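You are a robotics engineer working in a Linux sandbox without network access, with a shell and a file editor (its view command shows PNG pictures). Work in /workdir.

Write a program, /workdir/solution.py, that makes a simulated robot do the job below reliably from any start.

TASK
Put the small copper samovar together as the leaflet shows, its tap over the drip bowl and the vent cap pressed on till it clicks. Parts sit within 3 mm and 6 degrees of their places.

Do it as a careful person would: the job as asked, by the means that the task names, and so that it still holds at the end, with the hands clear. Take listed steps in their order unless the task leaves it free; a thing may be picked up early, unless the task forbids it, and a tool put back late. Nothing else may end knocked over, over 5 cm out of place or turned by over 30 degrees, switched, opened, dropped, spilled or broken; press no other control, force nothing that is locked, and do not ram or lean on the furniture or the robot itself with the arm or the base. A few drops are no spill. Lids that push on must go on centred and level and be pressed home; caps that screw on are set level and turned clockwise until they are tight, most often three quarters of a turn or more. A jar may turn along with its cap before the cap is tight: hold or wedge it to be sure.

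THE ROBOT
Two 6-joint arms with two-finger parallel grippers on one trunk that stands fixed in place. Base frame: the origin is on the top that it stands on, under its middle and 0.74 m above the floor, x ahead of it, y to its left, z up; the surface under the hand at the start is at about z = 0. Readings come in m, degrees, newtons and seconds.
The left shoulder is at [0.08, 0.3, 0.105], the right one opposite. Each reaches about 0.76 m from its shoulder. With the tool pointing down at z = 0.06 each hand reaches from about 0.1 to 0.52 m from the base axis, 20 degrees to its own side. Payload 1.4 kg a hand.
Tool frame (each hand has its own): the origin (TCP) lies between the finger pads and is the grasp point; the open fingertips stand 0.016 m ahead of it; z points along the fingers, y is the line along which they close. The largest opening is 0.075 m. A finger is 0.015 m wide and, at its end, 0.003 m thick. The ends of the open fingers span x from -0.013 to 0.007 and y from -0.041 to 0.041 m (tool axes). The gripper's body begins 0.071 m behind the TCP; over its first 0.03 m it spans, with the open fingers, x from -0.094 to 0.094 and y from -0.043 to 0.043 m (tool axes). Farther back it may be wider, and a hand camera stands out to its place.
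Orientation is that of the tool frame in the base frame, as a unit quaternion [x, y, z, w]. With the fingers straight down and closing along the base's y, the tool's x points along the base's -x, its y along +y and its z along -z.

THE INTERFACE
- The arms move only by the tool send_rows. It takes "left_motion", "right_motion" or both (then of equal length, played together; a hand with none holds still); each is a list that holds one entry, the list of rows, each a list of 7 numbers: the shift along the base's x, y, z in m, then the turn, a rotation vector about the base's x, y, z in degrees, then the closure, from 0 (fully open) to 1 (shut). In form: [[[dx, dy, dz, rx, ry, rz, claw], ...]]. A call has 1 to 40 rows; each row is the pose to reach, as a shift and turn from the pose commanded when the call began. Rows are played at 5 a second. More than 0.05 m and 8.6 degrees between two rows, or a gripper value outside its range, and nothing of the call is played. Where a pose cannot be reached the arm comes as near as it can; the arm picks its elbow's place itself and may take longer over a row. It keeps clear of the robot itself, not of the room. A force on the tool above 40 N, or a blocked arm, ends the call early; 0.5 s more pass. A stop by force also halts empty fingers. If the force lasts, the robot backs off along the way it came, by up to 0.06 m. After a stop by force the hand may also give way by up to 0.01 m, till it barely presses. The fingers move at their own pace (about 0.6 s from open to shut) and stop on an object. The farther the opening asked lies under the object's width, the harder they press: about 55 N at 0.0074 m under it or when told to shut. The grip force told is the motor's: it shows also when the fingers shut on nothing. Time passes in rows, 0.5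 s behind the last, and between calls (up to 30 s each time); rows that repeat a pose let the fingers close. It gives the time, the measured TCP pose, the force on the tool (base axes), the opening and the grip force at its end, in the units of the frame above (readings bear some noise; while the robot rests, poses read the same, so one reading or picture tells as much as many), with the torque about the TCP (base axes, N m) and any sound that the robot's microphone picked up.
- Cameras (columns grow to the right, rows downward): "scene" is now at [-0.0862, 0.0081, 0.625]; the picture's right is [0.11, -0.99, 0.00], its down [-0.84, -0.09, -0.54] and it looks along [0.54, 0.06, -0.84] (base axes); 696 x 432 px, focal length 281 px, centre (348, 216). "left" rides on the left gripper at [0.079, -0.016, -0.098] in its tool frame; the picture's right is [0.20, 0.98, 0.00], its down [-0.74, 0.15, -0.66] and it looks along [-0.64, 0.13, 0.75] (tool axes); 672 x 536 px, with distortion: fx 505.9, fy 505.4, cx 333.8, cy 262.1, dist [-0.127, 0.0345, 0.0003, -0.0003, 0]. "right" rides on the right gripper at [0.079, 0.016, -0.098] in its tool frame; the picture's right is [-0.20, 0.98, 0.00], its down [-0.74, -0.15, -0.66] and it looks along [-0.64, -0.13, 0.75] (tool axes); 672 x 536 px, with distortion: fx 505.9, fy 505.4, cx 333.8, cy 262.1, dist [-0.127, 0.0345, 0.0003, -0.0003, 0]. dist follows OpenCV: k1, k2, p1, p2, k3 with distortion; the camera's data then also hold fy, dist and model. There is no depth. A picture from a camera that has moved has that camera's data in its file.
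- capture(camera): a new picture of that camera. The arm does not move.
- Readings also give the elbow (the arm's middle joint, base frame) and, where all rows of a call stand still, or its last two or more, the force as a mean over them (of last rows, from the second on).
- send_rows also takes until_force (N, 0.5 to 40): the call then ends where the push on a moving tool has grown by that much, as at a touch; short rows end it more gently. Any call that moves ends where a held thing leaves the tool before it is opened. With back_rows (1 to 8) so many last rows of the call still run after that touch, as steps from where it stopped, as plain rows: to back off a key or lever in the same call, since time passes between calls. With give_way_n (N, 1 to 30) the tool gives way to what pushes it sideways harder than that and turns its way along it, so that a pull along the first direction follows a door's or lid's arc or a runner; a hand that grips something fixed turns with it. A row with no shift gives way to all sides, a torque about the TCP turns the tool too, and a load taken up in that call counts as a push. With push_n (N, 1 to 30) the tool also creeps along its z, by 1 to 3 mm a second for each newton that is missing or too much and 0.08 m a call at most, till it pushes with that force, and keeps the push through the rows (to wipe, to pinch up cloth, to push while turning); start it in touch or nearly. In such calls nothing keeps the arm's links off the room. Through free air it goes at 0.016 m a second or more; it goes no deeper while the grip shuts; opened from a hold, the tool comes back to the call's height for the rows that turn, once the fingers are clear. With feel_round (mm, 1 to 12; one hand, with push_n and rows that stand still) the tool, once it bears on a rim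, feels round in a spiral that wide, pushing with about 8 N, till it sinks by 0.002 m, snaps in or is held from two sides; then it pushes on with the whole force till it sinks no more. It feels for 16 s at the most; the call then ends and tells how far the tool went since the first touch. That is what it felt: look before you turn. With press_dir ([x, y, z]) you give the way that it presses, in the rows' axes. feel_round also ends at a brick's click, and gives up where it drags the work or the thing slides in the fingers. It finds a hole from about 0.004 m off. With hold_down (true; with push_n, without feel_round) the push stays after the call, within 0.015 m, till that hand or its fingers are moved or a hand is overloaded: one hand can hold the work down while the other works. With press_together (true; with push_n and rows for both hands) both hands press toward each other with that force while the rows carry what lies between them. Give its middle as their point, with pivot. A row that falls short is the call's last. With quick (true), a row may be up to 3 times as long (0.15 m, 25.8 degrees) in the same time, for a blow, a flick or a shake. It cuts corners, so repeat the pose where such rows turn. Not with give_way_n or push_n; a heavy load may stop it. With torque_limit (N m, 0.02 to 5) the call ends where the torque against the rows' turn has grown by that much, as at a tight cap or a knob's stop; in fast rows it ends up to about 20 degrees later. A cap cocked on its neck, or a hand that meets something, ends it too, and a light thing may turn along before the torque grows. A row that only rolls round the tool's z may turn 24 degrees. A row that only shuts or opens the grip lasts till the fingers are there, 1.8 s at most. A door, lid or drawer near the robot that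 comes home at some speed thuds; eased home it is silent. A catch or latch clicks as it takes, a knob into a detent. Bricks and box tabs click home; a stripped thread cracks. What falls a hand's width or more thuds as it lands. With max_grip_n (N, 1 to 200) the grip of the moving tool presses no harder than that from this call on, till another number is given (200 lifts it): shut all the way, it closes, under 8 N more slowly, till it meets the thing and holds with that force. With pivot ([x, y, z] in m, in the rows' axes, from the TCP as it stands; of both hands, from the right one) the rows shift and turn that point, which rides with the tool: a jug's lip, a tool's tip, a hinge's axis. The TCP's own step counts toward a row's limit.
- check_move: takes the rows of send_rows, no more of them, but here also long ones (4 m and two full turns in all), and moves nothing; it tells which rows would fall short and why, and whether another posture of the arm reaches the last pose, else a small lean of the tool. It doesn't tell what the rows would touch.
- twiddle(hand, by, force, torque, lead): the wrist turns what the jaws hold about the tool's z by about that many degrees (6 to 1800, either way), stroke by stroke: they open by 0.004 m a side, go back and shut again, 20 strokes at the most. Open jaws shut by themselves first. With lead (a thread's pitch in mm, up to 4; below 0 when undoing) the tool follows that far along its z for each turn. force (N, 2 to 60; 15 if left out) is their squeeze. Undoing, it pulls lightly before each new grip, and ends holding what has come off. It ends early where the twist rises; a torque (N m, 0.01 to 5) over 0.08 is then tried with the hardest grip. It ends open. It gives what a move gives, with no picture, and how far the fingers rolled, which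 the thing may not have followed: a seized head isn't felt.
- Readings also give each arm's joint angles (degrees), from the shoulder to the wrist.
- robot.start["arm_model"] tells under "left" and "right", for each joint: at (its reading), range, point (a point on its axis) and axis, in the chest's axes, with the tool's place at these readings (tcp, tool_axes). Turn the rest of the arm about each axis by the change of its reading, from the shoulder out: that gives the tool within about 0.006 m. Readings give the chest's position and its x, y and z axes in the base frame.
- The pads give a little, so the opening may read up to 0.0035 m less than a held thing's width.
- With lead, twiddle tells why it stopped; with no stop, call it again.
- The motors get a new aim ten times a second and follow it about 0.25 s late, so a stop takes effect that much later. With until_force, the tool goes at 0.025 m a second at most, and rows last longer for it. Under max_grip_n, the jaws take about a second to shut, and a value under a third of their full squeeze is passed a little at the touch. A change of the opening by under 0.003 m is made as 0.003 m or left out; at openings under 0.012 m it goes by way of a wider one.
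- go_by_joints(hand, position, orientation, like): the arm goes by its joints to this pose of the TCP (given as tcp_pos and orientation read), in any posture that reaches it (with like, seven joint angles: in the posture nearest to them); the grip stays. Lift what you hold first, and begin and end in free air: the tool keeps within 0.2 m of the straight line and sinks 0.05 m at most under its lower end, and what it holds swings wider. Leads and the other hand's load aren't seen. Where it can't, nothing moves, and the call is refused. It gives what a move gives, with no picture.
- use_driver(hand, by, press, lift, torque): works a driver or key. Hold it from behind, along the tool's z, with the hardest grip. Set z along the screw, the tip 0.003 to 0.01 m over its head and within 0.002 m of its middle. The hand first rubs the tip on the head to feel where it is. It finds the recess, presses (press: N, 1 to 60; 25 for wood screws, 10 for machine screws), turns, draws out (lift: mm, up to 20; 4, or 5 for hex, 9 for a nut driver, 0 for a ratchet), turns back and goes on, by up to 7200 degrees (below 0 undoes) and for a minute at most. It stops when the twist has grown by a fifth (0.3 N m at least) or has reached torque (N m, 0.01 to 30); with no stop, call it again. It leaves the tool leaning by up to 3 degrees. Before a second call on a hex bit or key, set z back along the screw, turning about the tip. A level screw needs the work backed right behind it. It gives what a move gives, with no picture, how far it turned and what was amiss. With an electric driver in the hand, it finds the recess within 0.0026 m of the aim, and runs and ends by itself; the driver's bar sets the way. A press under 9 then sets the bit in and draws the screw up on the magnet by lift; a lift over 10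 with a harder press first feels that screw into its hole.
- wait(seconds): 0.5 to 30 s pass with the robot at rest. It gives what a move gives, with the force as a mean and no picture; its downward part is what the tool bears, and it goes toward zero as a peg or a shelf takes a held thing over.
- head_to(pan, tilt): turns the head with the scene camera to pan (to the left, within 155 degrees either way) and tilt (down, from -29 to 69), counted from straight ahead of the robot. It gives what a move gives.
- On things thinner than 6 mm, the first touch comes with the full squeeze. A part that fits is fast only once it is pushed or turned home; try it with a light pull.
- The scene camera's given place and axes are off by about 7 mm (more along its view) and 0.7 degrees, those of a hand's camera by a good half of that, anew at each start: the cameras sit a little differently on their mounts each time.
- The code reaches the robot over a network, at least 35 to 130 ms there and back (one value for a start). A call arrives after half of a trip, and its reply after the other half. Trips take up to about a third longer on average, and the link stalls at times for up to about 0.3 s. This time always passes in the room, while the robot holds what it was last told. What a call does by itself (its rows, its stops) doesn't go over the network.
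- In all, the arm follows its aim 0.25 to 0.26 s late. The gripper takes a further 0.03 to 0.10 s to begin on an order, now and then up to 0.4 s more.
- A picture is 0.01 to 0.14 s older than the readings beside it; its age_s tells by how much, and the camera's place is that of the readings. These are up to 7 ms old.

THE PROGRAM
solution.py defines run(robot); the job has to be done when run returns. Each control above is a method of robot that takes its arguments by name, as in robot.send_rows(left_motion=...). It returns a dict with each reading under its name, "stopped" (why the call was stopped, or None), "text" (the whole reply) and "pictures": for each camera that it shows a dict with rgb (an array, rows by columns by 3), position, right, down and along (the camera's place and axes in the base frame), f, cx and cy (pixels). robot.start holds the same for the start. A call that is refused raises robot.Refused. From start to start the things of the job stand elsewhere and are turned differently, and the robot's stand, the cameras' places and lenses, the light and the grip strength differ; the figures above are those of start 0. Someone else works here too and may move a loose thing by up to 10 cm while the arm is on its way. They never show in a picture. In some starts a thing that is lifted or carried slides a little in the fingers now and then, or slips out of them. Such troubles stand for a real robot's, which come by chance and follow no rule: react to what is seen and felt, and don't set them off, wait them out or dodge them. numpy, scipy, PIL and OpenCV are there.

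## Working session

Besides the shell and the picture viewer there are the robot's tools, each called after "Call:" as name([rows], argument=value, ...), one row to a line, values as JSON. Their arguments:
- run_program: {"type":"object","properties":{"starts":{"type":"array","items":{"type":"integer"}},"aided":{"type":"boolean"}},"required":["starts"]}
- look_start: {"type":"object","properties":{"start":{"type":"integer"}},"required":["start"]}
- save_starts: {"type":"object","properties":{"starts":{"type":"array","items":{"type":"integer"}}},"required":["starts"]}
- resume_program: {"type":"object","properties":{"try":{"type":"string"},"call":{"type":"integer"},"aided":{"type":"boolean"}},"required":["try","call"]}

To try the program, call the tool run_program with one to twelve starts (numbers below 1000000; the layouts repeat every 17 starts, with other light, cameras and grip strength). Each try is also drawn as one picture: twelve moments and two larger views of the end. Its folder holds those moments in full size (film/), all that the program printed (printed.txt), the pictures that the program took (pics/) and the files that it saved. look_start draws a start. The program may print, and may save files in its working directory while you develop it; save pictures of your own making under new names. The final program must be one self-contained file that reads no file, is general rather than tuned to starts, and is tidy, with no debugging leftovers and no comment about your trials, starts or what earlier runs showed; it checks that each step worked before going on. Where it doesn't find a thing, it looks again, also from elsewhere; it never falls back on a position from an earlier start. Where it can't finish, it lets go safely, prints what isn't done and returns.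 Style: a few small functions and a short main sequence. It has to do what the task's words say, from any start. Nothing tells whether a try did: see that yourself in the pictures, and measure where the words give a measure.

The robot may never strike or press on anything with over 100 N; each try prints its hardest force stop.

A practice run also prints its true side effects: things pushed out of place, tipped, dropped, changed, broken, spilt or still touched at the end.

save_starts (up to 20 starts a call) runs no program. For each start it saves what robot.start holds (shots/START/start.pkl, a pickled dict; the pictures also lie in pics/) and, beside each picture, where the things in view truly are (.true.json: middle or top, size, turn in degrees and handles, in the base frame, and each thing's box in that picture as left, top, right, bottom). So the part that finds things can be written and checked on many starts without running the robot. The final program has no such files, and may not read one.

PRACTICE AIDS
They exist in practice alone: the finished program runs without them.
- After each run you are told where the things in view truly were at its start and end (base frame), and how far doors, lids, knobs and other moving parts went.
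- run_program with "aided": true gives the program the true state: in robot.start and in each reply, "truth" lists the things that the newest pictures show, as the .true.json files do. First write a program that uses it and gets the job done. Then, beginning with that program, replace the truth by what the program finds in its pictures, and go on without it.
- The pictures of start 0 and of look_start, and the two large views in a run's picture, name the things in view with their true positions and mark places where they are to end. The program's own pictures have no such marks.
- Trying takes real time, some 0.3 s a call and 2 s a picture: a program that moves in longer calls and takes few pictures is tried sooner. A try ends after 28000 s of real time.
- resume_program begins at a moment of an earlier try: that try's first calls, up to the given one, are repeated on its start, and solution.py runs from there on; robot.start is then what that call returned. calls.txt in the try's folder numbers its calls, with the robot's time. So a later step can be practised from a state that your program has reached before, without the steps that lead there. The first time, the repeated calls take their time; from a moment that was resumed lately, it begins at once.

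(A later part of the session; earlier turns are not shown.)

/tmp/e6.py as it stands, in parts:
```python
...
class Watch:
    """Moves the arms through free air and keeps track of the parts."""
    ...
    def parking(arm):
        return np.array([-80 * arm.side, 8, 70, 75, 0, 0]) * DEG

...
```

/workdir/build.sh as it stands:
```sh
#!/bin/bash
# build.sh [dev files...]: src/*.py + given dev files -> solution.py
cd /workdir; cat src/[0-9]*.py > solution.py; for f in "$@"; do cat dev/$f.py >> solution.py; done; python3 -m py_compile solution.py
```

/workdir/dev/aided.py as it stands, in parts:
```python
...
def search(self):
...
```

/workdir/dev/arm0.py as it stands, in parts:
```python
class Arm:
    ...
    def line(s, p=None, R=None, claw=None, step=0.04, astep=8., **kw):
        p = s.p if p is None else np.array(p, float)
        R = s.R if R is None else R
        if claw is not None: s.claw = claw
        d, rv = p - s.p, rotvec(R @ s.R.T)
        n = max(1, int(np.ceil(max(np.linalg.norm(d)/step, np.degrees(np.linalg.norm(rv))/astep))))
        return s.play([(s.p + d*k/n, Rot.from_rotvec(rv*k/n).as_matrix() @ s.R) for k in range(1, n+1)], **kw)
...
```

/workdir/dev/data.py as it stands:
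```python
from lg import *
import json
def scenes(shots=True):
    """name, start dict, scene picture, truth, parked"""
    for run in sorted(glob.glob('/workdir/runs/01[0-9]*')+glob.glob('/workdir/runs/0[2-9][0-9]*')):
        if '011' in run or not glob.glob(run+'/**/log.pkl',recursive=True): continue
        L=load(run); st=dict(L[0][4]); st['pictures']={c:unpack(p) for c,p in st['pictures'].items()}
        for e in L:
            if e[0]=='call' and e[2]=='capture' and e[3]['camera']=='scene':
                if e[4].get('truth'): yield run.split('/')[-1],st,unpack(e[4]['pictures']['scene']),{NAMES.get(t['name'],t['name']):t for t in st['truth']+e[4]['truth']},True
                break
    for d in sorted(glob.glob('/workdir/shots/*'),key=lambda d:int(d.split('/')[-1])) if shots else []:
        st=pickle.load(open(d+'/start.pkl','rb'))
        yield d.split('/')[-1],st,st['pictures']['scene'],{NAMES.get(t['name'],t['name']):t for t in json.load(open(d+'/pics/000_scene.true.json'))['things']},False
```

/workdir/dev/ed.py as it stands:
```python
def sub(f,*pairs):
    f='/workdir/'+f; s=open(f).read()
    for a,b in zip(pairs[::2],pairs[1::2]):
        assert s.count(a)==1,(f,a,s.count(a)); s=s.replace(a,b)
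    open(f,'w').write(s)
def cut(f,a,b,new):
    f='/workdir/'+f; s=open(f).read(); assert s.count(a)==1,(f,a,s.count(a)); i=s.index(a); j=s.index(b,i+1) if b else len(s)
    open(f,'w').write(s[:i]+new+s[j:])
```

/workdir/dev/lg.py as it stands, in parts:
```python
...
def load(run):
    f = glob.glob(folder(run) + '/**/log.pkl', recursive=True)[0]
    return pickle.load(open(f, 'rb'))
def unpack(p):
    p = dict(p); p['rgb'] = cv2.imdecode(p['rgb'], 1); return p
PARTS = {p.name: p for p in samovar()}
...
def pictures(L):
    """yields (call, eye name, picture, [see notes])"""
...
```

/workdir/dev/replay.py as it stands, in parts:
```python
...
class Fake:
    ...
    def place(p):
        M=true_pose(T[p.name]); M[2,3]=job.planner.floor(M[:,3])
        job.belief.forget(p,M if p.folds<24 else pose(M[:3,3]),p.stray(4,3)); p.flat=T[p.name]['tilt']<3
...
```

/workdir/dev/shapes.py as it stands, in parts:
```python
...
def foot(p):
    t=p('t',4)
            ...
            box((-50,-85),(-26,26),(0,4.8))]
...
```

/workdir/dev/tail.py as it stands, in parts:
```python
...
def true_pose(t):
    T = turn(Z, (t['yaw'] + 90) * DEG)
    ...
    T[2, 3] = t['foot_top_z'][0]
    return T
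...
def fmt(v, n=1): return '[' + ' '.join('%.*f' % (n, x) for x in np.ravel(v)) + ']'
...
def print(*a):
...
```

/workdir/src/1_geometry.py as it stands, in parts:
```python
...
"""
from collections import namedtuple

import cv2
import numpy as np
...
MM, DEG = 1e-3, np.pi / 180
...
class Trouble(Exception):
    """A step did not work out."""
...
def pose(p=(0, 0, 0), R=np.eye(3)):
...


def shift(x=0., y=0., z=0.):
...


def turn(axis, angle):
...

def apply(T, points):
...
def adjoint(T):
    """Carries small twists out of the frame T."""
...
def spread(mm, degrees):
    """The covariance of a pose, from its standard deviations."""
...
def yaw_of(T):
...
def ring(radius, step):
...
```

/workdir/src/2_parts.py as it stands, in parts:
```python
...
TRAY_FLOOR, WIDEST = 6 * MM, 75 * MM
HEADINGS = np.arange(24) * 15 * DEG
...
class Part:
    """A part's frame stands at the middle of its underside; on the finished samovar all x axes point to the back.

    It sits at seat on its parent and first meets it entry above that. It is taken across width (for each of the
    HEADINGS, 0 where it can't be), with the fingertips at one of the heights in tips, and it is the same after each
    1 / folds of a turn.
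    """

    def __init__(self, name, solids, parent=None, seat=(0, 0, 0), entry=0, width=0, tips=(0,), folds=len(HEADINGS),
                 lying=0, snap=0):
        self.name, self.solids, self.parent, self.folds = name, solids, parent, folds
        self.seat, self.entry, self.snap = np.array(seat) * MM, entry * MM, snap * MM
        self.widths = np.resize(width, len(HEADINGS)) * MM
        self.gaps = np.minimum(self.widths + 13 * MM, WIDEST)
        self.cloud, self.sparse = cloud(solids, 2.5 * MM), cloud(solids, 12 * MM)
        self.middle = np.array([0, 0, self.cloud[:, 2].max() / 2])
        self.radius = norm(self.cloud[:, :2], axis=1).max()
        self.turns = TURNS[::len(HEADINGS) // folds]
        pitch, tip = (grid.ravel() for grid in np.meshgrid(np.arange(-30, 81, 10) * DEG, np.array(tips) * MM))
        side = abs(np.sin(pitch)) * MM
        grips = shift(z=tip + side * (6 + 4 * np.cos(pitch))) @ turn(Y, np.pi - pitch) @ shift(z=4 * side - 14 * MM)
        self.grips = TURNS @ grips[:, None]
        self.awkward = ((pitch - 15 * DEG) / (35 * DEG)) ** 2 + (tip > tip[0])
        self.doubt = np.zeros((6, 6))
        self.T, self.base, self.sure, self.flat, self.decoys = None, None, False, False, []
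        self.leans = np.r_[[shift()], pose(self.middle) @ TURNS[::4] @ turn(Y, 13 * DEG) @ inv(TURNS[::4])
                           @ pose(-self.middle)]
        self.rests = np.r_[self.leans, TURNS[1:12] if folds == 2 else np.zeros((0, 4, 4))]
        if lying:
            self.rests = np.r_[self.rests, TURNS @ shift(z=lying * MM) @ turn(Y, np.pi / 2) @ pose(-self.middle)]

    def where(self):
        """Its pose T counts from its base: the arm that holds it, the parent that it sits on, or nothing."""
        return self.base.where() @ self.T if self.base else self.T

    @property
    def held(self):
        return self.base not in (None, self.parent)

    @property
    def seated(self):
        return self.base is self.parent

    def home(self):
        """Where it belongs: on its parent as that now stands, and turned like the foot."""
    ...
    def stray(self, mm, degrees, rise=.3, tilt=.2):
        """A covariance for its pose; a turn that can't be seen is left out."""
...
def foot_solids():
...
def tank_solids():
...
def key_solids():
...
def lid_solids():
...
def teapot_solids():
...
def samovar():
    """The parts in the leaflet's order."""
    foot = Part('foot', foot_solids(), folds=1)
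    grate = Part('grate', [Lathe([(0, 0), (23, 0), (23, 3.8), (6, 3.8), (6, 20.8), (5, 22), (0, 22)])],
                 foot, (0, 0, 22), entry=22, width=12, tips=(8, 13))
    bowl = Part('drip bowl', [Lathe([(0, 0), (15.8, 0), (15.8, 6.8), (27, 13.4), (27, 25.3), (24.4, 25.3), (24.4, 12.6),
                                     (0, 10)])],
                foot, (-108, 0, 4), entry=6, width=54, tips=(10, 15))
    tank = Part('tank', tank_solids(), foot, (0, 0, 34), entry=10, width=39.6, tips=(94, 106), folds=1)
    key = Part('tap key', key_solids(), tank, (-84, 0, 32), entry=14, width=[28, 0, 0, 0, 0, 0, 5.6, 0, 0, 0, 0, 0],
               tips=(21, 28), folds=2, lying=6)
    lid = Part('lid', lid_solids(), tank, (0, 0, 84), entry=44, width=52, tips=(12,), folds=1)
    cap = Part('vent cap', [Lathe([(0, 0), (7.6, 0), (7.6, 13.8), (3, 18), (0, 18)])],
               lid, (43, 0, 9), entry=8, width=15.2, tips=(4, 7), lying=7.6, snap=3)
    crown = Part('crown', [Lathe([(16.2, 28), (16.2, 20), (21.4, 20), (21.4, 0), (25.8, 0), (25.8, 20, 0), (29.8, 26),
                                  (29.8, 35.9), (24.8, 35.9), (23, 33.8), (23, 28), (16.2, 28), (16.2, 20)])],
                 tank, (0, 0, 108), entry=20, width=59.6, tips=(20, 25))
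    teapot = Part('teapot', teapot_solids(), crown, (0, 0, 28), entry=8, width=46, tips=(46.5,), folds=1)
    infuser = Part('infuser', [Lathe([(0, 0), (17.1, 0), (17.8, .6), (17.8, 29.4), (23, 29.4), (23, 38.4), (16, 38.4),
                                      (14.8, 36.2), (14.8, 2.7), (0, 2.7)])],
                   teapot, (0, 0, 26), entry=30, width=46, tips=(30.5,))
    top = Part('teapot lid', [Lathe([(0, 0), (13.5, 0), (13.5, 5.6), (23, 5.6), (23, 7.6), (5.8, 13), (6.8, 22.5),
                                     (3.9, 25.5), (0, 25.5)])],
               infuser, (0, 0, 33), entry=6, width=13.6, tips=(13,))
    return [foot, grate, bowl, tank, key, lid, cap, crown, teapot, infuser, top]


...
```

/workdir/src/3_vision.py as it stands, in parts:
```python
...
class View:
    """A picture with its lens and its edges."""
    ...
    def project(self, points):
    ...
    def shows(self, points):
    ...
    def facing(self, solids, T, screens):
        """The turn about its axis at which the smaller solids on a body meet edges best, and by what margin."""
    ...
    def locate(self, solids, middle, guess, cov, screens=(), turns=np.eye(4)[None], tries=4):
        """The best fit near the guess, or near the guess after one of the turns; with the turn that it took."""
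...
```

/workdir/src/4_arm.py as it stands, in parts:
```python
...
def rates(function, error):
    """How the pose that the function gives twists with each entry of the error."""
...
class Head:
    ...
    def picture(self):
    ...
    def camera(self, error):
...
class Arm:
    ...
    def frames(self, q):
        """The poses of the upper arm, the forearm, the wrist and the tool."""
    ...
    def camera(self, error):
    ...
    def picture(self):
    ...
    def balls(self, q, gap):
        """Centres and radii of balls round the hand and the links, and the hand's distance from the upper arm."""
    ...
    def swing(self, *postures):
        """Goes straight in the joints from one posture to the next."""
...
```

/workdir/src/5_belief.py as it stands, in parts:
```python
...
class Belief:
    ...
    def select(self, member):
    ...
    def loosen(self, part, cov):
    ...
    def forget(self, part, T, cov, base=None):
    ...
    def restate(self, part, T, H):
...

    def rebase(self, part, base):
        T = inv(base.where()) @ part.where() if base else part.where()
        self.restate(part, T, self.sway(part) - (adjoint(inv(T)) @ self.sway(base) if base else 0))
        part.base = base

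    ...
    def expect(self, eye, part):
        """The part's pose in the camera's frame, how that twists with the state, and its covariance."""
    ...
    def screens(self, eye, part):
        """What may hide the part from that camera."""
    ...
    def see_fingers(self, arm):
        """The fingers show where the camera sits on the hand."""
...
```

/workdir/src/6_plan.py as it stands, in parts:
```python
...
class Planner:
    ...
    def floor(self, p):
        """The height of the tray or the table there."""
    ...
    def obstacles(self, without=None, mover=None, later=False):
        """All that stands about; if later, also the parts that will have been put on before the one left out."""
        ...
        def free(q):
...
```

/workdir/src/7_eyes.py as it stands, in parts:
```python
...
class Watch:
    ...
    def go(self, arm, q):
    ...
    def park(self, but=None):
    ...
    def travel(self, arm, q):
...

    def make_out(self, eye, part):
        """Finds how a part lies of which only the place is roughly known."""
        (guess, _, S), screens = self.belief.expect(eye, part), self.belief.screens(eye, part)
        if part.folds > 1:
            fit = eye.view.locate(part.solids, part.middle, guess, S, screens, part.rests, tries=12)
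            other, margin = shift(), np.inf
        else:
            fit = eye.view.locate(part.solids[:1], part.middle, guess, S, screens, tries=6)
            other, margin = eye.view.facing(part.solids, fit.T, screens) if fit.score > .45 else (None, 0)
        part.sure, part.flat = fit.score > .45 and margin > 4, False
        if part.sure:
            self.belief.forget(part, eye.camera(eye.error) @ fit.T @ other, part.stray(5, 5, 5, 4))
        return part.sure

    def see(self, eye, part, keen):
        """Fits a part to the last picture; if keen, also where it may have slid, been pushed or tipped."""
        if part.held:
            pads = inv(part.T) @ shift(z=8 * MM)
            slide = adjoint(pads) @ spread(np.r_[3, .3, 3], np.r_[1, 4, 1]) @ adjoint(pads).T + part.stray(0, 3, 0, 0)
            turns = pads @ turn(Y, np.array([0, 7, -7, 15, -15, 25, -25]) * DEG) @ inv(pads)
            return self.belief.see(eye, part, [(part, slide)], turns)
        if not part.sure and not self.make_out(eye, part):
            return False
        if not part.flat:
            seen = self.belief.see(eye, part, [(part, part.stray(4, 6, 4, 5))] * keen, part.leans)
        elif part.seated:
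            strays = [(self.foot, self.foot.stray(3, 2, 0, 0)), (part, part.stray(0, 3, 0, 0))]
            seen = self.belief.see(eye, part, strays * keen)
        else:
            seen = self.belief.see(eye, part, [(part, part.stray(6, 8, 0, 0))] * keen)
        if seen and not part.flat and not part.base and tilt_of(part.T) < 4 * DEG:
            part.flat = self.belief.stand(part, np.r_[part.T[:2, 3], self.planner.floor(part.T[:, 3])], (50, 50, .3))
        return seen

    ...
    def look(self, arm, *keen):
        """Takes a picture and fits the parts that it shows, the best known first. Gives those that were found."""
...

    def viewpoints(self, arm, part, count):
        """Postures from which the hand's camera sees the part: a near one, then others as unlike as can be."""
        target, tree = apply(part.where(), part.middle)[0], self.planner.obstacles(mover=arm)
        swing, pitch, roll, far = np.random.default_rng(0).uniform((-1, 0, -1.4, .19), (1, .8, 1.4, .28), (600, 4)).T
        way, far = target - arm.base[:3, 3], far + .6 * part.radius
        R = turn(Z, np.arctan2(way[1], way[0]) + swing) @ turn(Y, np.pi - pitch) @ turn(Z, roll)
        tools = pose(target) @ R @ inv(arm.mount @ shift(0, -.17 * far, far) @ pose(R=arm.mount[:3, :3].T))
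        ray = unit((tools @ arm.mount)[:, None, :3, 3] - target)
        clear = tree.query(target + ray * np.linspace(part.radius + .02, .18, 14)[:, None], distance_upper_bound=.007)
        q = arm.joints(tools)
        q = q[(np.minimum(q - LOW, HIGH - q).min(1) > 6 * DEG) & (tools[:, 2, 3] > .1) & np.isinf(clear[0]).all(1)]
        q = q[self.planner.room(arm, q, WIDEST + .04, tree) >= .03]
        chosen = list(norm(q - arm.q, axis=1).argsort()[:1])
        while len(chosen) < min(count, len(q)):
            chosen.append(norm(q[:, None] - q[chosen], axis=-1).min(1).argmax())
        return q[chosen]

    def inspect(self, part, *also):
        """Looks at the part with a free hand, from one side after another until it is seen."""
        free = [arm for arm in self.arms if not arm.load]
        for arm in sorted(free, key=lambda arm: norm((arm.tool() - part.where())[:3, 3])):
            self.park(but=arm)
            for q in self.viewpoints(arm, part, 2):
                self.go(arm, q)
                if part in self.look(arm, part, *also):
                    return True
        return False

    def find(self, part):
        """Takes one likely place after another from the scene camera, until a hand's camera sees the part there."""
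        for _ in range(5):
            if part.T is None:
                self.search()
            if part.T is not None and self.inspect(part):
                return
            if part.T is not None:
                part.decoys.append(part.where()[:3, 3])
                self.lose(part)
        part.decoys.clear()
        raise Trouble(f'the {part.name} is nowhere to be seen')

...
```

View /tmp/m.png

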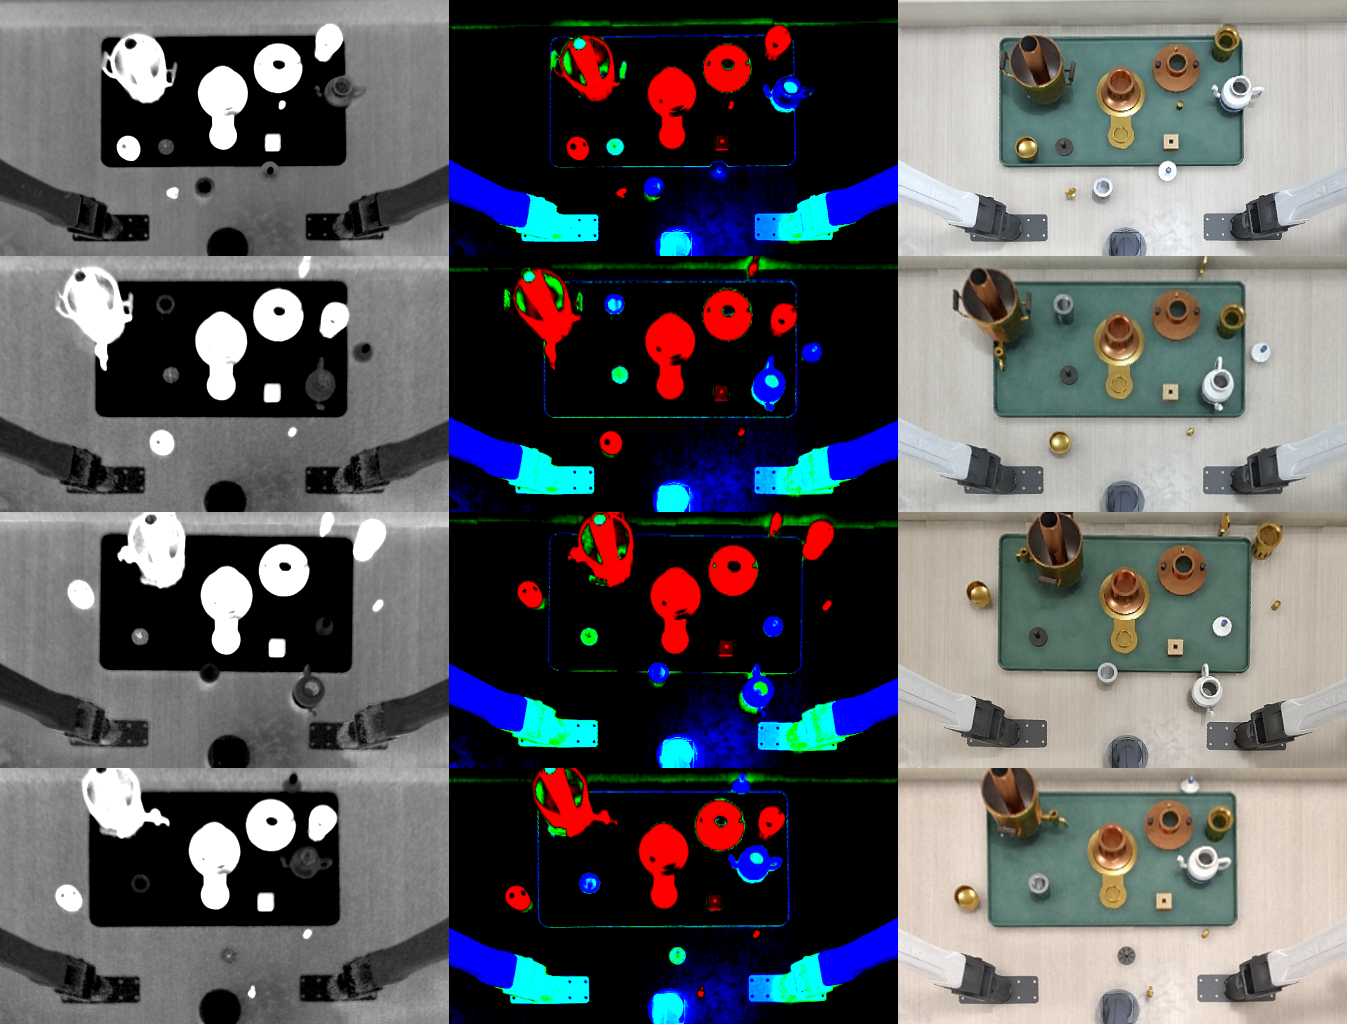

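```bash
cd /workdir/dev && cat > ../src/4_survey.py <<'E'
# ---------------------------------------------------------------- searching by colour

CELL = 2.5 * MM
GRID = np.stack(np.meshgrid(np.arange(-.02, .64, CELL), np.arange(-.58, .58, CELL), [0.], indexing='ij'), -1)[:, :, 0]
TRAY_SIZE, TRAY_SHADE = np.array([.33, .62]), np.array([-.8, -.51, -.54])


def ramp(value, zero, one):
    return np.clip((value - zero) / (one - zero), 0, 1)


class Survey:
    """The tints in an eye's last picture, laid out over the table."""

    def __init__(self, eye, tray=None):
        self.view, self.back = eye.view, inv(eye.camera(eye.error))
        logs = np.log(cv2.GaussianBlur(self.view.rgb, (0, 0), .6) + 8)
        ground = self.lay_out(logs, 12 * MM)
        self.tray = self.find_tray(ground) if tray is None else tray
        on_tray = (abs(apply(inv(self.tray), GRID)[..., :2]) < TRAY_SIZE / 2).all(-1)
        ground = (ground - on_tray[..., None] * TRAY_SHADE)[ground[..., 0] > 0]
        r, g, b = np.float32(logs - np.median(ground if len(ground) else logs[0], 0)).transpose(2, 0, 1)
        warm, plain = r - b, ramp(g - (r + b) / 2, .1, .05)
        self.tints = {'warm': ramp(warm, .15, .45), 'pale': plain * ramp(warm, -.02, -.08),
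                      'blue': plain * ramp(warm, -.2, -.4),
                      'dark': plain * ramp(abs(warm), .2, .1) * ramp((r + g + b) / 3, -.35, -.6)}
        self.open = np.ones(r.shape, np.uint8)

    def lay_out(self, image, height):
        seen = apply(self.back, GRID.reshape(-1, 3) + [0, 0, height])
        px = np.where(self.view.shows(seen)[:, None], self.view.project(seen), -9).reshape(len(GRID), -1, 2)
        return cv2.remap(image, np.float32(px), None, cv2.INTER_LINEAR)

    @staticmethod
    def find_tray(ground):
        green = np.uint8(ground[..., 1:].min(-1) - ground[..., 0] > .1)
        count, labels, stats, _ = cv2.connectedComponentsWithStats(cv2.morphologyEx(green, cv2.MORPH_OPEN, np.ones((7, 7))))
        if count < 2:
            raise Trouble('the tray is nowhere to be seen')
        middle, _, angle = cv2.minAreaRect(np.int32(np.argwhere(labels == 1 + stats[1:, 4].argmax())))
        return pose(GRID[0, 0] + CELL * np.r_[middle, 0]) @ turn(Z, ((angle + 45) % 90 - 45) * DEG)

    def cover(self, points, radii):
        """Leaves balls of those radii round the points out of the search."""
        seen = apply(self.back, points)
        sizes = radii * self.view.f[0] * norm(seen, axis=1) / np.maximum(seen[:, 2], .05) ** 2
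        for px, size in zip(self.view.project(seen)[seen[:, 2] > .05], sizes[seen[:, 2] > .05]):
            cv2.circle(self.open, (round(px[0]), round(px[1])), int(size + 1), 0, -1)

    def blobs(self, part, count):
        """The best places for the part by its tint: how well each stands out, and where it is."""
        tint, radius, height = part.mark
        plan = self.lay_out(self.tints[tint] * self.open, height + TRAY_FLOOR / 2)
        near, far = (cv2.GaussianBlur(plan, (0, 0), k * radius / CELL) for k in (.55, 1.1))
        score = 2 * (near - far)
        peaks = (score >= cv2.dilate(score, np.ones((int(radius / CELL) * 2 + 1,) * 2))) & (score > .12)
        return [(score[peaks][k], GRID[peaks][k]) for k in np.argsort(-score[peaks])[:count]]

    def tinted(self, part, T):
        """How much of the part's tint shows where it would be at T (camera frame)."""
        tint, radius, height = part.mark
        disc = np.vstack([ring(r, radius / 4) * r for r in radius * np.array([.25, .55, .85])])
        px = self.view.project(apply(T, np.array([0, 0, height])) + disc @ self.back[:3, :3].T)
        return cv2.remap(self.tints[tint], np.float32(px[None]), None, cv2.INTER_LINEAR).mean()


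E
cd ../src && git status >/dev/null 2>&1; mv 4_arm.py 4_z_arm.py; ls
cd ../dev; python3 - <<'E'
from ed import *
sub('src/2_parts.py',
"""    It sits at seat on its parent and first meets it entry above that. It is taken across width (for each of the
    HEADINGS, 0 where it can't be), with the fingertips at one of the heights in tips, and it is the same after each
    1 / folds of a turn.
""","""    Its mark is a patch of colour: a tint, a radius and a height. It sits at seat on its parent and first meets it
    entry above that. It is taken across width (for each of the HEADINGS, 0 where it can't be), with the fingertips at
    one of the heights in tips, and it is the same after each 1 / folds of a turn.
""",
"""name, solids, parent=None, seat=(0, 0, 0), entry=0, width=0, tips=(0,), folds=len(HEADINGS),
                 lying=0, snap=0):
        self.name, self.solids, self.parent, self.folds = name, solids, parent, folds
""","""name, solids, mark, parent=None, seat=(0, 0, 0), entry=0, width=0, tips=(0,),
                 folds=len(HEADINGS), lying=0, snap=0):
        self.name, self.solids, self.parent, self.folds = name, solids, parent, folds
        self.mark = mark[0], mark[1] * MM, mark[2] * MM
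""",
"foot_solids(), folds=1","foot_solids(), ('warm', 62, 15), folds=1",
"foot, (0, 0, 22), entry","('dark', 23, 4), foot, (0, 0, 22), entry",
"foot, (-108, 0, 4), entry","('warm', 27, 20), foot, (-108, 0, 4), entry",
"tank_solids(), foot,","tank_solids(), ('warm', 62, 70), foot,",
"key_solids(), tank, (-84, 0, 32), entry=14, width=[28, 0, 0, 0, 0, 0, 5.6, 0, 0, 0, 0, 0],\n               tips","key_solids(), ('warm', 13, 24), tank, (-84, 0, 32), entry=14,\n               width=[28, 0, 0, 0, 0, 0, 5.6, 0, 0, 0, 0, 0], tips",
"lid_solids(), tank,","lid_solids(), ('warm', 60, 9), tank,",
"lid, (43, 0, 9), entry","('warm', 8, 11), lid, (43, 0, 9), entry",
"tank, (0, 0, 108), entry","('warm', 32, 24), tank, (0, 0, 108), entry",
"teapot_solids(), crown, (0, 0, 28), entry=8, width=46, tips=(46.5,), folds=1)","teapot_solids(), ('pale', 37, 35),\n                  crown, (0, 0, 28), entry=8, width=46, tips=(46.5,), folds=1)",
"teapot, (0, 0, 26), entry","('pale', 23, 33), teapot, (0, 0, 26), entry",
"infuser, (0, 0, 33), entry","('blue', 7, 19), infuser, (0, 0, 33), entry")
sub('src/5_belief.py',
"""    def rebase(self, part, base):""",
"""    def spot(self, eye, part, seen, cov):
        \"\"\"The part lies loose at seen in the camera's frame, give or take cov.\"\"\"
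        H = adjoint(inv(seen)) @ rates(eye.camera, eye.error) @ self.select(eye)
        self.restate(part, eye.camera(eye.error) @ seen, H)
        self.loosen(part, cov)
        part.base = None

    def rebase(self, part, base):""")
E
cat > d3.py <<'E'
from data import *
import time
class Fake:
    def __init__(s,st): s.start=st
ORDER=['foot','tank','lid','teapot','crown','drip bowl','grate','teapot lid','infuser','tap key','vent cap']
res={n:[] for n in ORDER}
for name,st,pic,T,parked in scenes():
    w=Watch(Fake(st)); w.head.view=View(pic); t0=time.time()
    if parked:
        for a in w.arms: a.q=w.parking(a)
    s=Survey(w.head); w.planner.tray=s.tray
    s.cover(w.planner.fixed[::3],10*MM)
    for a in w.arms:
        c,r,_=a.balls(a.q,a.opening); s.cover(c,r)
    P={p.name:p for p in w.parts}; line=[]
    off=None
    for n in ORDER:
        p=P[n]; c=[]
        for sc,at in s.blobs(p,4):
            g=s.back@shift(*at[:2],w.planner.floor(at))
            fit=s.view.locate(p.solids[:1] if p.folds<24 else p.solids,p.middle,g,p.stray(p.mark[1]/MM/5+1,0,5,.7)+spread(0,.01),tries=2)
            W=inv(s.back)@fit.T
            d=norm((W[:2,3]-true_pose(T[n])[:2,3]))/MM if n in T else 999
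            c.append((sc,fit.score,s.tinted(p,fit.T),d,W))
        if not c: print(name,n,'none'); continue
        k=np.argmax([x[0]+2*x[1] for x in c])
        res[n]+=[(name,i==k,*x[:4]) for i,x in enumerate(c)]
        if c[k][3]>22: print(name,n,'WRONG',[fmt(x[:4],2) for x in c])
        if p.folds==1:
            o,m=s.view.facing(p.solids,s.back@c[k][4],[]); W=c[k][4]@o; line.append('%s %.0f(%.0f)'%(n,((yaw_of(W)-yaw_of(true_pose(T[n])))/DEG+180)%360-180,m))
        else: W=c[k][4]
        s.cover(apply(W,p.sparse),8*MM)
    print(name,'tray',fmt((s.tray[:2,3]-T['green tray']['centre'][:2])/MM,0),'%.1f'%(yaw_of(s.tray)/DEG),*line,'%.1fs'%(time.time()-t0))
for n,a in res.items():
    a=np.array([x[2:] for x in a]); t=a[a[:,3]<22]; f=a[a[:,3]>=22]
    print(n,len(t),'true min',fmt(t.min(0),2),'med',fmt(np.median(t,0),2),'| false',len(f),'max',fmt(f.max(0)[:3],2) if len(f) else '')
E
OMP_NUM_THREADS=1 python3 d3.py
```

```text
1_geometry.py
2_parts.py
3_vision.py
4_survey.py
4_z_arm.py
5_belief.py
6_plan.py
7_eyes.py
8_job.py
9_main.py
010_start6 tap key WRONG ['[0.74 0.00 0.61 2.00]', '[0.64 0.38 0.30 372.59]', '[0.40 0.32 0.35 196.06]']
010_start6 vent cap WRONG ['[0.77 0.29 0.71 385.26]', '[0.53 0.33 0.55 198.44]', '[0.36 0.23 0.30 212.31]', '[0.23 0.15 0.88 701.03]']
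010_start6 tray [-3 0] 0.0 foot -0(54) tank -0(12) lid 0(4) teapot 0(18) 1.9s
012_start1 tap key WRONG ['[0.80 0.00 0.70 13.31]', '[0.52 0.30 0.34 341.28]', '[0.32 0.26 0.28 270.77]', '[0.26 0.11 0.34 269.29]']
012_start1 vent cap WRONG ['[0.77 0.17 0.94 351.70]', '[0.46 0.19 0.47 103.89]', '[0.35 0.08 0.39 124.91]', '[0.13 0.18 1.00 156.50]']
012_start1 tray [-16 -8] 0.0 foot 0(47) tank 1(17) lid 0(3) teapot 0(12) 2.0s
012_start4 tap key WRONG ['[0.73 0.32 0.65 1.76]', '[0.53 0.57 0.35 396.73]', '[0.34 0.32 0.29 314.66]', '[0.13 0.23 0.13 31.78]']
012_start4 vent cap WRONG ['[0.74 0.22 0.93 408.58]', '[0.44 0.40 0.46 108.24]', '[0.29 0.25 0.17 435.01]', '[0.27 0.06 0.31 98.25]']
012_start4 tray [5 -2] 0.0 foot 0(35) tank 2(9) lid -0(2) teapot -1(15) 2.0s
012_start7 crown WRONG ['[0.85 0.46 0.98 25.53]', '[0.85 0.32 0.83 691.48]', '[0.48 0.17 0.28 107.97]', '[0.25 0.19 0.14 333.00]']
012_start7 tap key WRONG ['[0.79 0.45 0.93 25.96]', '[0.75 0.35 0.57 238.30]', '[0.39 0.28 0.37 311.70]', '[0.31 0.12 0.42 322.89]']
012_start7 tray [8 -15] -0.8 foot 0(47) tank 2(18) lid -0(2) teapot -1(14) 1.8s
012_start8 tank WRONG ['[0.74 0.24 0.66 334.41]', '[0.70 0.55 0.71 25.19]', '[0.35 0.18 0.39 416.84]', '[0.34 0.10 0.17 234.41]']
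012_start8 teapot lid WRONG ['[0.43 0.39 0.41 22.50]']
012_start8 tap key WRONG ['[0.59 0.47 0.39 198.13]', '[0.55 0.00 0.36 11.63]', '[0.35 0.32 0.30 229.27]', '[0.29 0.16 0.31 216.49]']
012_start8 vent cap WRONG ['[0.83 0.32 0.83 206.97]', '[0.49 0.35 0.48 147.56]', '[0.37 0.07 0.44 140.25]', '[0.22 0.09 0.75 505.50]']
012_start8 tray [8 15] 0.0 foot -0(45) tank 1(13) lid 0(3) teapot 0(15) 1.8s
013_start104 tank WRONG ['[0.77 0.30 0.68 444.61]', '[0.71 0.61 0.69 27.58]', '[0.69 0.18 0.40 574.70]', '[0.60 0.13 0.70 361.96]']
013_start104 crown WRONG ['[0.87 0.47 0.97 26.50]', '[0.76 0.38 0.70 537.36]', '[0.37 0.15 0.22 312.12]']
013_start104 tray [20 2] 0.0 foot 0(54) tank -0(4) lid -2(4) teapot -0(13) 1.8s
0 drip bowl WRONG ['[0.48 0.24 0.27 587.62]', '[0.21 0.12 0.13 99.60]', '[0.20 0.15 0.13 25.33]', '[0.20 0.23 0.14 360.08]']
0 tap key WRONG ['[0.63 0.48 0.40 503.60]', '[0.42 0.21 0.20 564.25]', '[0.34 0.16 0.23 294.09]', '[0.16 0.21 0.11 663.71]']
0 vent cap WRONG ['[0.62 0.20 0.58 114.37]', '[0.52 0.10 0.38 94.74]', '[0.47 0.40 0.43 263.22]', '[0.27 0.08 0.30 254.85]']
0 tray [-0 10] -1.3 foot 0(43) tank -3(18) lid 8(1) teapot -3(5) 1.7s
1 tap key WRONG ['[0.80 0.00 0.71 13.31]', '[0.49 0.37 0.31 341.35]', '[0.36 0.32 0.29 269.86]']
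1 vent cap WRONG ['[0.77 0.21 0.88 357.86]', '[0.55 0.36 0.48 106.53]', '[0.33 0.24 0.23 123.02]']
1 tray [-17 -7] 0.4 foot 0(50) tank 1(16) lid -4(1) teapot -0(13) 1.8sTraceback (most recent call last):
  File "/workdir/dev/d3.py", line 11, in <module>
    s=Survey(w.head); w.planner.tray=s.tray
  File "<string>", line 510, in __init__
  File "<string>", line 530, in find_tray
lg.Trouble: the tray is nowhere to be seen
```

```bash
cd /workdir/dev && python3 - <<'E'
from ed import *
sub('src/4_survey.py',
"""        green = np.uint8(ground[..., 1:].min(-1) - ground[..., 0] > .1)
        count, labels, stats, _ = cv2.connectedComponentsWithStats(cv2.morphologyEx(green, cv2.MORPH_OPEN, np.ones((7, 7))))
""","""        ground = ground - np.median(ground[ground[..., 0] > 0], 0)
        green = cv2.morphologyEx(np.uint8(ground[..., 1:].min(-1) - ground[..., 0] > .13), cv2.MORPH_OPEN, np.ones((7, 7)))
        count, labels, stats, _ = cv2.connectedComponentsWithStats(green)
""","ramp(warm, .15, .45)","ramp(warm, .25, .5)")
sub('dev/d3.py',"d=norm((W[:2,3]-true_pose(T[n])[:2,3]))/MM if n in T else 999","d=norm((W[:2,3]-off-true_pose(T[n])[:2,3]))/MM if n in T else 999",
"    off=None\n","    off=s.tray[:2,3]-T['green tray']['centre'][:2]\n",
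"x[0]+2*x[1] for","x[0]+2*x[1]*(p.radius>.02) for",
"        if not c: print(name,n,'none'); continue\n","        if not c: print(name,n,'none'); continue\n",
"print(name,n,'WRONG',[fmt(x[:4],2) for x in c])","print(name,n,'WRONG',*[fmt(x[:3],2)+'%d'%x[3] for x in [c[k]]+[x for x in c if x[3]<=22]])",
"    print(name,'tray',","    if abs(yaw_of(s.tray))>.04: print(name,'tray',")
E
OMP_NUM_THREADS=1 python3 d3.py
```

```text
012_start8 tap key WRONG [0.48 0.47 0.30]201 [0.45 0.00 0.28]5
012_start8 vent cap WRONG [0.78 0.32 0.70]202
0 drip bowl WRONG [0.41 0.24 0.21]595
0 tap key WRONG [0.57 0.48 0.36]496
0 vent cap WRONG [0.55 0.22 0.35]106
2 tap key WRONG [0.76 0.40 0.70]453 [0.67 0.46 0.63]6
3 teapot WRONG [0.66 0.50 0.45]508
3 infuser WRONG [0.60 0.08 1.00]341
3 tap key WRONG [0.68 0.22 0.51]999
5 crown WRONG [0.76 0.34 0.63]693 [0.73 0.30 0.60]7
5 drip bowl WRONG [0.78 0.25 0.67]707
7 crown WRONG [0.84 0.36 0.83]709 [0.57 0.23 0.50]11
7 drip bowl WRONG [0.62 0.27 0.53]719
8 tap key WRONG [0.57 0.46 0.38]201 [0.49 0.00 0.31]6
8 vent cap WRONG [0.78 0.41 0.74]202
10 teapot WRONG [0.55 0.45 0.39]323
10 infuser WRONG [0.63 0.40 0.80]342
12 tap key WRONG [0.53 0.52 0.33]57 [0.26 0.00 0.18]2
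12 vent cap WRONG [0.44 0.20 0.25]55
16 teapot WRONG [0.64 0.35 0.42]298
16 drip bowl WRONG [0.26 0.26 0.13]999
16 infuser WRONG [0.59 0.21 0.98]362
16 vent cap WRONG [0.39 0.31 0.21]301
201 tank WRONG [0.70 0.25 0.65]417 [0.44 0.31 0.54]2
201 lid WRONG [0.50 0.33 0.30]128
201 teapot WRONG [0.67 0.41 0.44]298
201 crown WRONG [0.61 0.39 0.63]540
201 drip bowl WRONG [0.79 0.14 0.84]155
201 infuser WRONG [0.78 0.16 1.00]204
201 vent cap WRONG [0.63 0.10 0.91]268
203 drip bowl WRONG [0.27 0.25 0.17]999
203 vent cap WRONG [0.59 0.40 0.39]305
204 drip bowl WRONG [0.49 0.24 0.31]587
204 tap key WRONG [0.63 0.46 0.41]494
204 vent cap WRONG [0.61 0.21 0.51]98
207 teapot WRONG [0.65 0.49 0.45]495
207 crown WRONG [0.59 0.50 0.40]512 [0.56 0.40 0.65]11
207 drip bowl WRONG [0.63 0.26 0.70]534
207 infuser WRONG [0.74 0.08 0.94]333
207 tap key WRONG [0.68 0.24 0.29]999
209 crown WRONG [0.75 0.36 0.63]692 [0.75 0.28 0.69]5
209 drip bowl WRONG [0.81 0.26 0.79]702
209 tap key WRONG [0.34 0.29 0.23]320 [0.33 0.50 0.18]3
209 vent cap WRONG [0.54 0.34 0.47]323
210 tap key WRONG [0.62 0.24 0.39]367 [0.60 0.00 0.46]4
210 vent cap WRONG [0.73 0.26 0.81]380
211 crown WRONG [0.82 0.38 0.79]710 [0.58 0.24 0.49]12
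211 drip bowl WRONG [0.66 0.28 0.49]724
212 tap key WRONG [0.65 0.51 0.46]197 [0.61 0.00 0.43]3
212 vent cap WRONG [0.83 0.35 0.85]204
216 tap key WRONG [0.54 0.55 0.39]50 [0.46 0.00 0.32]5
216 vent cap WRONG [0.67 0.17 0.62]59
foot 40 true min [0.73 0.64 0.84 0.22] med [0.75 0.71 0.88 3.14] | false 120 max [0.83 0.37 0.93]
tank 40 true min [0.44 0.30 0.47 1.64] med [0.65 0.52 0.61 5.63] | false 118 max [0.81 0.31 0.73]
lid 39 true min [0.72 0.62 0.85 0.98] med [0.75 0.72 0.88 4.30] | false 79 max [0.63 0.36 0.55]
teapot 35 true min [0.58 0.47 0.57 0.96] med [0.81 0.58 0.93 4.47] | false 125 max [0.78 0.50 1.00]
crown 39 true min [0.56 0.23 0.49 0.27] med [0.83 0.49 0.89 6.92] | false 92 max [0.84 0.50 0.83]
drip bowl 30 true min [0.54 0.40 0.73 0.32] med [0.77 0.62 0.86 3.46] | false 96 max [0.81 0.30 0.84]
grate 40 true min [0.76 0.50 0.76 0.35] med [0.89 0.60 0.92 3.68] | false 117 max [0.73 0.41 1.00]
teapot lid 40 true min [0.23 0.29 0.16 1.06] med [0.82 0.70 0.78 4.21] | false 34 max [0.62 0.45 0.52]
infuser 35 true min [0.71 0.38 0.87 0.26] med [0.92 0.62 0.98 3.81] | false 125 max [0.80 0.40 1.00]
tap key 36 true min [0.26 0.00 0.18 0.96] med [0.72 0.25 0.62 5.02] | false 112 max [0.79 0.57 1.00]
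vent cap 28 true min [0.48 0.34 0.38 0.25] med [0.64 0.44 0.59 2.94] | false 118 max [0.83 0.49 1.00]
```

```bash
cd /workdir/dev && python3 - <<'E'
from ed import *
cut('src/7_eyes.py','    def make_out(self','    def see(self','''    def make_out(self, eye, part):
        """Finds how a part lies of which only the place is roughly known."""
        (guess, _, S), screens = self.belief.expect(eye, part), self.belief.screens(eye, part)
        if part.folds > 1:
            fit = eye.view.locate(part.solids, part.middle, guess, S, screens, part.rests, tries=12)
            other, margin = shift(), np.inf
        else:
            fit = eye.view.locate(part.solids[:1], part.middle, guess, S, screens, tries=6)
            other, margin = eye.view.facing(part.solids, fit.T, screens) if fit.score > .45 else (None, 0)
        part.flat = False
        part.sure = fit.score > .45 and margin > 4 and Survey(eye, self.planner.tray).tinted(part, fit.T) > .25
        if part.sure:
            self.belief.spot(eye, part, fit.T @ other, part.stray(5, 5, 5, 4))
        return part.sure

''')
cut('src/7_eyes.py','    def find(self',None,'''    def guess(self, eye, parts):
        """Gives each of the parts, the largest first, the likeliest place in the last picture that is still free."""
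        survey = Survey(eye, self.planner.tray)
        survey.cover(self.planner.fixed, 8 * MM)
        for arm in self.arms:
            survey.cover(apply(arm.frames(arm.q)[0], np.linspace((0, 0, 0), (0, 0, .26), 9)), .06)
            if eye is self.head:
                survey.cover(*arm.balls(arm.q, arm.opening)[:2])
        for part in self.parts:
            if part.T is not None and part not in parts:
                survey.cover(apply(part.where(), part.cloud), 4 * MM)
        for part in sorted(parts, key=lambda part: -part.mark[1] - .03 * (part.mark[0] != 'pale') * (part.radius > .02)):
            self.lose(part)
            places = []
            for score, at in survey.blobs(part, 5):
                if all(norm((at - decoy)[:2]) > 15 * MM for decoy in part.decoys):
                    T = survey.back @ shift(*at[:2], self.planner.floor(at))
                    if part.radius > .02:
                        cov = part.stray(part.mark[1] / MM / 5 + 1, 0, 5, .7) + spread(0, .01)
                        fit = eye.view.locate(part.solids[:1], part.middle, T, cov, tries=2)
                        score, T = score + 3 * fit.score, fit.T
                    places.append((score, T))
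            if places:
                self.belief.spot(eye, part, max(places, key=lambda place: place[0])[1], part.stray(5, 3, 3, 2))
                survey.cover(apply(part.T, part.cloud), 4 * MM)
                if part.folds == 1:
                    part.T = part.T @ eye.view.facing(part.solids, survey.back @ part.T, [])[0]

    def search(self):
        """Looks over the table with the scene camera. The parts that are known show how that camera sits."""
        self.park()
        self.head.picture()
        for part in self.parts:
            if part.sure and not part.held and part.radius > .02:
                pushed = [(self.foot, self.foot.stray(30, 8, 0, 0))] * (part.seated and part.radius > .05)
                self.belief.see(self.head, part, pushed)
        if not any(part.seated for part in self.parts[1:]) and not any(arm.load for arm in self.arms):
            self.planner.tray = Survey(self.head).tray
        self.guess(self.head, [part for part in self.parts if not part.sure])

    def sweep(self, part):
        """Looks for the part over one place after another with the hands' cameras."""
        for x, y in ((x, y) for y in (.15, -.15, .38, -.38) for x in (.48, .2)):
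            arm = self.arms[y < 0]
            self.park(but=arm)
            for q in self.viewpoints(arm, np.array([x, y, 0]), .15, 0 if arm.load else 1):
                self.go(arm, q)
                self.look(arm)
                yield self.guess(arm, [part])

    def find(self, part):
        """Takes one likely place after another, until a hand's camera sees the part there."""
        part.decoys = []
        for _ in chain([None], (self.search() for _ in range(4)), self.sweep(part)):
            if part.T is not None:
                if self.inspect(part):
                    return
                part.decoys += [part.where()[:3, 3]] * (not part.sure)
                self.lose(part)
        raise Trouble(f'the {part.name} is nowhere to be seen')

    def lose(self, part):
        self.belief.forget(part, None, part.doubt)
        part.sure = part.flat = False

    def get_ready(self):
        """Finds the parts; looks at the foot from several sides show how each arm lies off its readings."""
        for arm in self.arms:
            arm.swing(np.array([0, -18, 92, 76, 0, 0]) * DEG, self.parking(arm))
            arm.picture()
            self.belief.see_fingers(arm)
        self.robot.head_to(pan=0, tilt=58)
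        self.search()
        if self.foot.T is None or not self.see(self.head, self.foot, True):
            self.find(self.foot)
        for arm in self.arms:
            for q in self.viewpoints(arm, *self.foot.bounds(), 5):
                self.travel(arm, q)
                self.look(arm, self.foot)
        for part in self.parts:
            if not part.sure:
                self.find(part)
        self.search()


''')
sub('src/7_eyes.py',
'''    def viewpoints(self, arm, part, count):
        """Postures from which the hand's camera sees the part: a near one, then others as unlike as can be."""
        target, tree = apply(part.where(), part.middle)[0], self.planner.obstacles(mover=arm)
''','''    def viewpoints(self, arm, target, radius, count):
        """Postures from which the hand's camera sees a ball: a near one, then others as unlike as can be."""
        tree = self.planner.obstacles(mover=arm)
''',"far + .6 * part.radius","far + .6 * radius","np.linspace(part.radius + .02, .18, 14)","np.linspace(radius + .02, .18, 14)",
".argsort()[:1])",".argsort()[:min(count, 1)])",
"self.viewpoints(arm, part, 2)","self.viewpoints(arm, *part.bounds(), 2)")
sub('src/2_parts.py','''    @property
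    def held''','''    def bounds(self):
        return apply(self.where(), self.middle)[0], self.radius

    @property
    def held''')
sub('src/1_geometry.py','from collections import namedtuple\n','from collections import namedtuple\nfrom itertools import chain\n')
E
cat > d4.py <<'E'
from lg import *
class Eye:
    def __init__(s,v,c): s.view,s.c,s.error=v,c,0
    def camera(s,e): return s.c
res={}; rng=np.random.default_rng(0)
for run in sys.argv[1:]:
    L=load(run); t=[t for t in L[0][4]['truth'] if t['name']=='green tray'][0]; tray=pose(np.r_[t['centre'][:2],0]); done={}
    for c,eye,p,notes in pictures(L):
        if eye=='scene': continue
        for n in notes:
            if not n['ok'] or n['held'] or n['seated'] or n['fit'][0]<.5 or n['fit'][2][2,3]<.15 or done.get(n['part'],0)>=2 or n.get('moved')=='MAKEOUT': continue
            done[n['part']]=done.get(n['part'],0)+1
            v=View(unpack(p)); s=Survey(Eye(v,n['camera']),tray)
            for m,P in PARTS.items():
                if not .3<P.mark[1]/PARTS[n['part']].mark[1]<3.4: continue
                g=s.back@pose(n['where'][:3,3]+np.r_[rng.normal(0,.002,2),0]); S=P.stray(6,3,3,2)+spread(1,.3)
                fit=v.locate(P.solids,P.middle,g,S,(),P.rests,12) if P.folds>1 else v.locate(P.solids[:1],P.middle,g,S,tries=6)
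                res.setdefault((m,n['part']),[]).append((fit.score,s.tinted(P,fit.T)))
for (m,n),a in sorted(res.items()):
    a=np.array(a)
    if m==n: print('TRUE',m,len(a),'min',fmt(a.min(0),2),'med',fmt(np.median(a,0),2))
    elif ((a[:,0]>.38)&(a[:,1]>.15)).any(): print('  false',m,'on',n,*[fmt(x,2) for x in a[(a[:,0]>.38)&(a[:,1]>.15)]])
E
ls ../runs | tail -8; OMP_NUM_THREADS=1 timeout 550 python3 d4.py 013_start104 2>&1 | tail -40
```

```text
009_start6
010_start6
011_start6
012_start1
012_start4
012_start7
012_start8
013_start104
TRUE crown 2 min [0.57 0.64] med [0.60 0.75]
  false drip bowl on crown [0.39 0.92] [0.44 0.45]
TRUE drip bowl 2 min [0.63 0.78] med [0.72 0.86]
TRUE grate 2 min [0.57 0.88] med [0.62 0.93]
TRUE infuser 2 min [0.23 0.68] med [0.46 0.72]
TRUE lid 2 min [0.36 0.43] med [0.56 0.65]
TRUE tank 2 min [0.60 0.60] med [0.65 0.65]
TRUE tap key 2 min [0.57 0.55] med [0.60 0.61]
TRUE teapot 2 min [0.34 1.00] med [0.50 1.00]
TRUE teapot lid 2 min [0.24 0.00] med [0.49 0.38]
TRUE vent cap 2 min [0.52 0.58] med [0.63 0.58]
```

```bash
cd /workdir/dev && python3 - <<'E'
from ed import *
sub('src/7_eyes.py',"sorted(parts, key=lambda part: -part.mark[1] - .03 * (part.mark[0] != 'pale') * (part.radius > .02))","sorted(reversed(parts), key=lambda part: -round(part.radius, 3))")
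cut('src/4_survey.py',"        warm, plain = r - b","        self.open","""        bright, warm, plain = (r + g + b) / 3, r - b, ramp(g - (r + b) / 2, .1, .05)
        self.tints = {'warm': ramp(warm, .25, .5), 'blue': plain * ramp(warm, -.2, -.4),
                      'pale': plain * ramp(warm, -.02, -.08) * ramp(bright, -.9, -.6),
                      'dark': plain * ramp(abs(warm), .2, .1) * ramp(bright, -.35, -.6)}
""")
E
cat > d3.py <<'E'
from data import *
class Fake:
    def __init__(s,st): s.start=st
for name,st,pic,T,parked in scenes(len(sys.argv)>1):
    w=Watch(Fake(st)); w.head.view=View(pic)
    if parked:
        for a in w.arms: a.q=w.parking(a)
    w.planner.tray=Survey(w.head).tray; off=w.planner.tray[:2,3]-T['green tray']['centre'][:2]
    w.guess(w.head,w.parts); bad=[]
    for p in w.parts:
        if p.name not in T: continue
        if p.T is None: bad.append(p.name+' none'); continue
        d=norm(p.T[:2,3]-off-true_pose(T[p.name])[:2,3])/MM; y=((yaw_of(p.T)-yaw_of(true_pose(T[p.name])))/DEG+180)%360-180
        if d>14 or p.folds==1 and abs(y)>10 or abs(p.T[2,3]-T[p.name]['foot_top_z'][0])>.015: bad.append('%s %.0fmm %.0f z%.0f'%(p.name,d,y*(p.folds==1),p.T[2,3]/MM))
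    ok=w.see(w.head,w.foot,True)
    if bad or not (ok and w.foot.flat): print(name,bad,ok,w.foot.flat)
print('done')
E
OMP_NUM_THREADS=1 python3 d3.py all
```

```text
012_start8 ['tap key 485mm -0 z6', 'vent cap 204mm -0 z0'] True True
013_start104 ['vent cap 478mm 0 z0'] True True
0 ['grate 502mm 0 z4', 'drip bowl 596mm 0 z-0', 'tap key 496mm -0 z0', 'vent cap 274mm 0 z6', 'infuser 302mm 0 z-1'] True True
2 ['drip bowl 525mm -0 z14', 'tap key 453mm 0 z0', 'vent cap 226mm 0 z0', 'crown 532mm 0 z3'] True True
3 ['crown 528mm -0 z-3', 'teapot 508mm -80 z-0', 'infuser 343mm -0 z9'] True True
4 ['infuser 16mm 0 z-1'] True True
5 ['drip bowl 707mm 0 z-0', 'tap key 72mm 0 z-0', 'vent cap 326mm 0 z-0', 'crown 694mm 0 z4'] True True
7 ['drip bowl 719mm -0 z2', 'crown 710mm 0 z0'] True True
8 ['drip bowl 296mm -0 z16', 'tap key 198mm -0 z-0', 'vent cap 203mm -0 z-0'] True True
9 ['drip bowl 231mm -0 z5'] True True
10 ['teapot 324mm -88 z-5', 'infuser 368mm 0 z7'] True True
12 ['tap key 55mm -0 z-0', 'vent cap 55mm 0 z-0', 'infuser 796mm 0 z-3'] True True
16 ['vent cap 298mm -0 z6', 'teapot 298mm 116 z-0', 'infuser 362mm 0 z7'] True True
201 ['tank 417mm 164 z-2', 'lid 129mm -120 z6', 'vent cap 213mm 0 z6', 'crown 542mm 0 z15'] True True
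203 ['vent cap 303mm -0 z6'] True True
204 ['drip bowl 587mm 0 z1', 'tap key 496mm -0 z-0', 'vent cap 274mm 0 z6', 'infuser 383mm 0 z4'] True True
206 ['tap key 455mm 0 z6', 'vent cap 81mm 0 z6', 'crown 538mm 0 z5'] True True
207 ['foot 18mm 0 z2', 'grate 18mm -0 z5', 'drip bowl 576mm 0 z1', 'tank 20mm -2 z-1', 'lid 16mm 172 z4', 'vent cap 14mm -0 z0', 'crown 512mm -0 z-1', 'teapot 496mm -68 z0', 'infuser 328mm -0 z-0', 'teapot lid 18mm 0 z-2'] True True
209 ['drip bowl 702mm 0 z-1', 'tap key 319mm 0 z6', 'vent cap 323mm 0 z0', 'crown 693mm 0 z5'] True True
210 ['tap key 369mm -0 z-0', 'vent cap 381mm 0 z-0'] True True
211 ['drip bowl 724mm -0 z2', 'vent cap 121mm -0 z-0', 'crown 710mm 0 z0'] True True
212 ['tap key 479mm -0 z6'] True True
213 ['drip bowl 21mm -0 z0', 'tap key 284mm 0 z6', 'vent cap 206mm 0 z6'] True True
216 ['tap key 47mm -0 z0', 'vent cap 60mm 0 z0', 'infuser 820mm 0 z-2'] True True
done
```

```bash
cd /workdir/dev && python3 - <<'E'
from ed import *
sub('src/7_eyes.py',"""                self.belief.spot(eye, part, max(places, key=lambda place: place[0])[1], part.stray(5, 3, 3, 2))
                survey.cover(apply(part.T, part.cloud), 4 * MM)
                if part.folds == 1:
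                    part.T = part.T @ eye.view.facing(part.solids, survey.back @ part.T, [])[0]
""","""                T = max(places, key=lambda place: place[0])[1]
                T = T @ eye.view.facing(part.solids, T, [])[0] if part.folds == 1 else T
                self.belief.spot(eye, part, T, part.stray(5, 3, 3, 2))
                survey.cover(apply(part.T, part.cloud), 6 * MM)
""")
E
OMP_NUM_THREADS=1 python3 d3.py; cd ..; ./build.sh tail && echo built
```

```text
012_start8 ['tap key 199mm -0 z0', 'vent cap 204mm -0 z0'] True True
done
built
```

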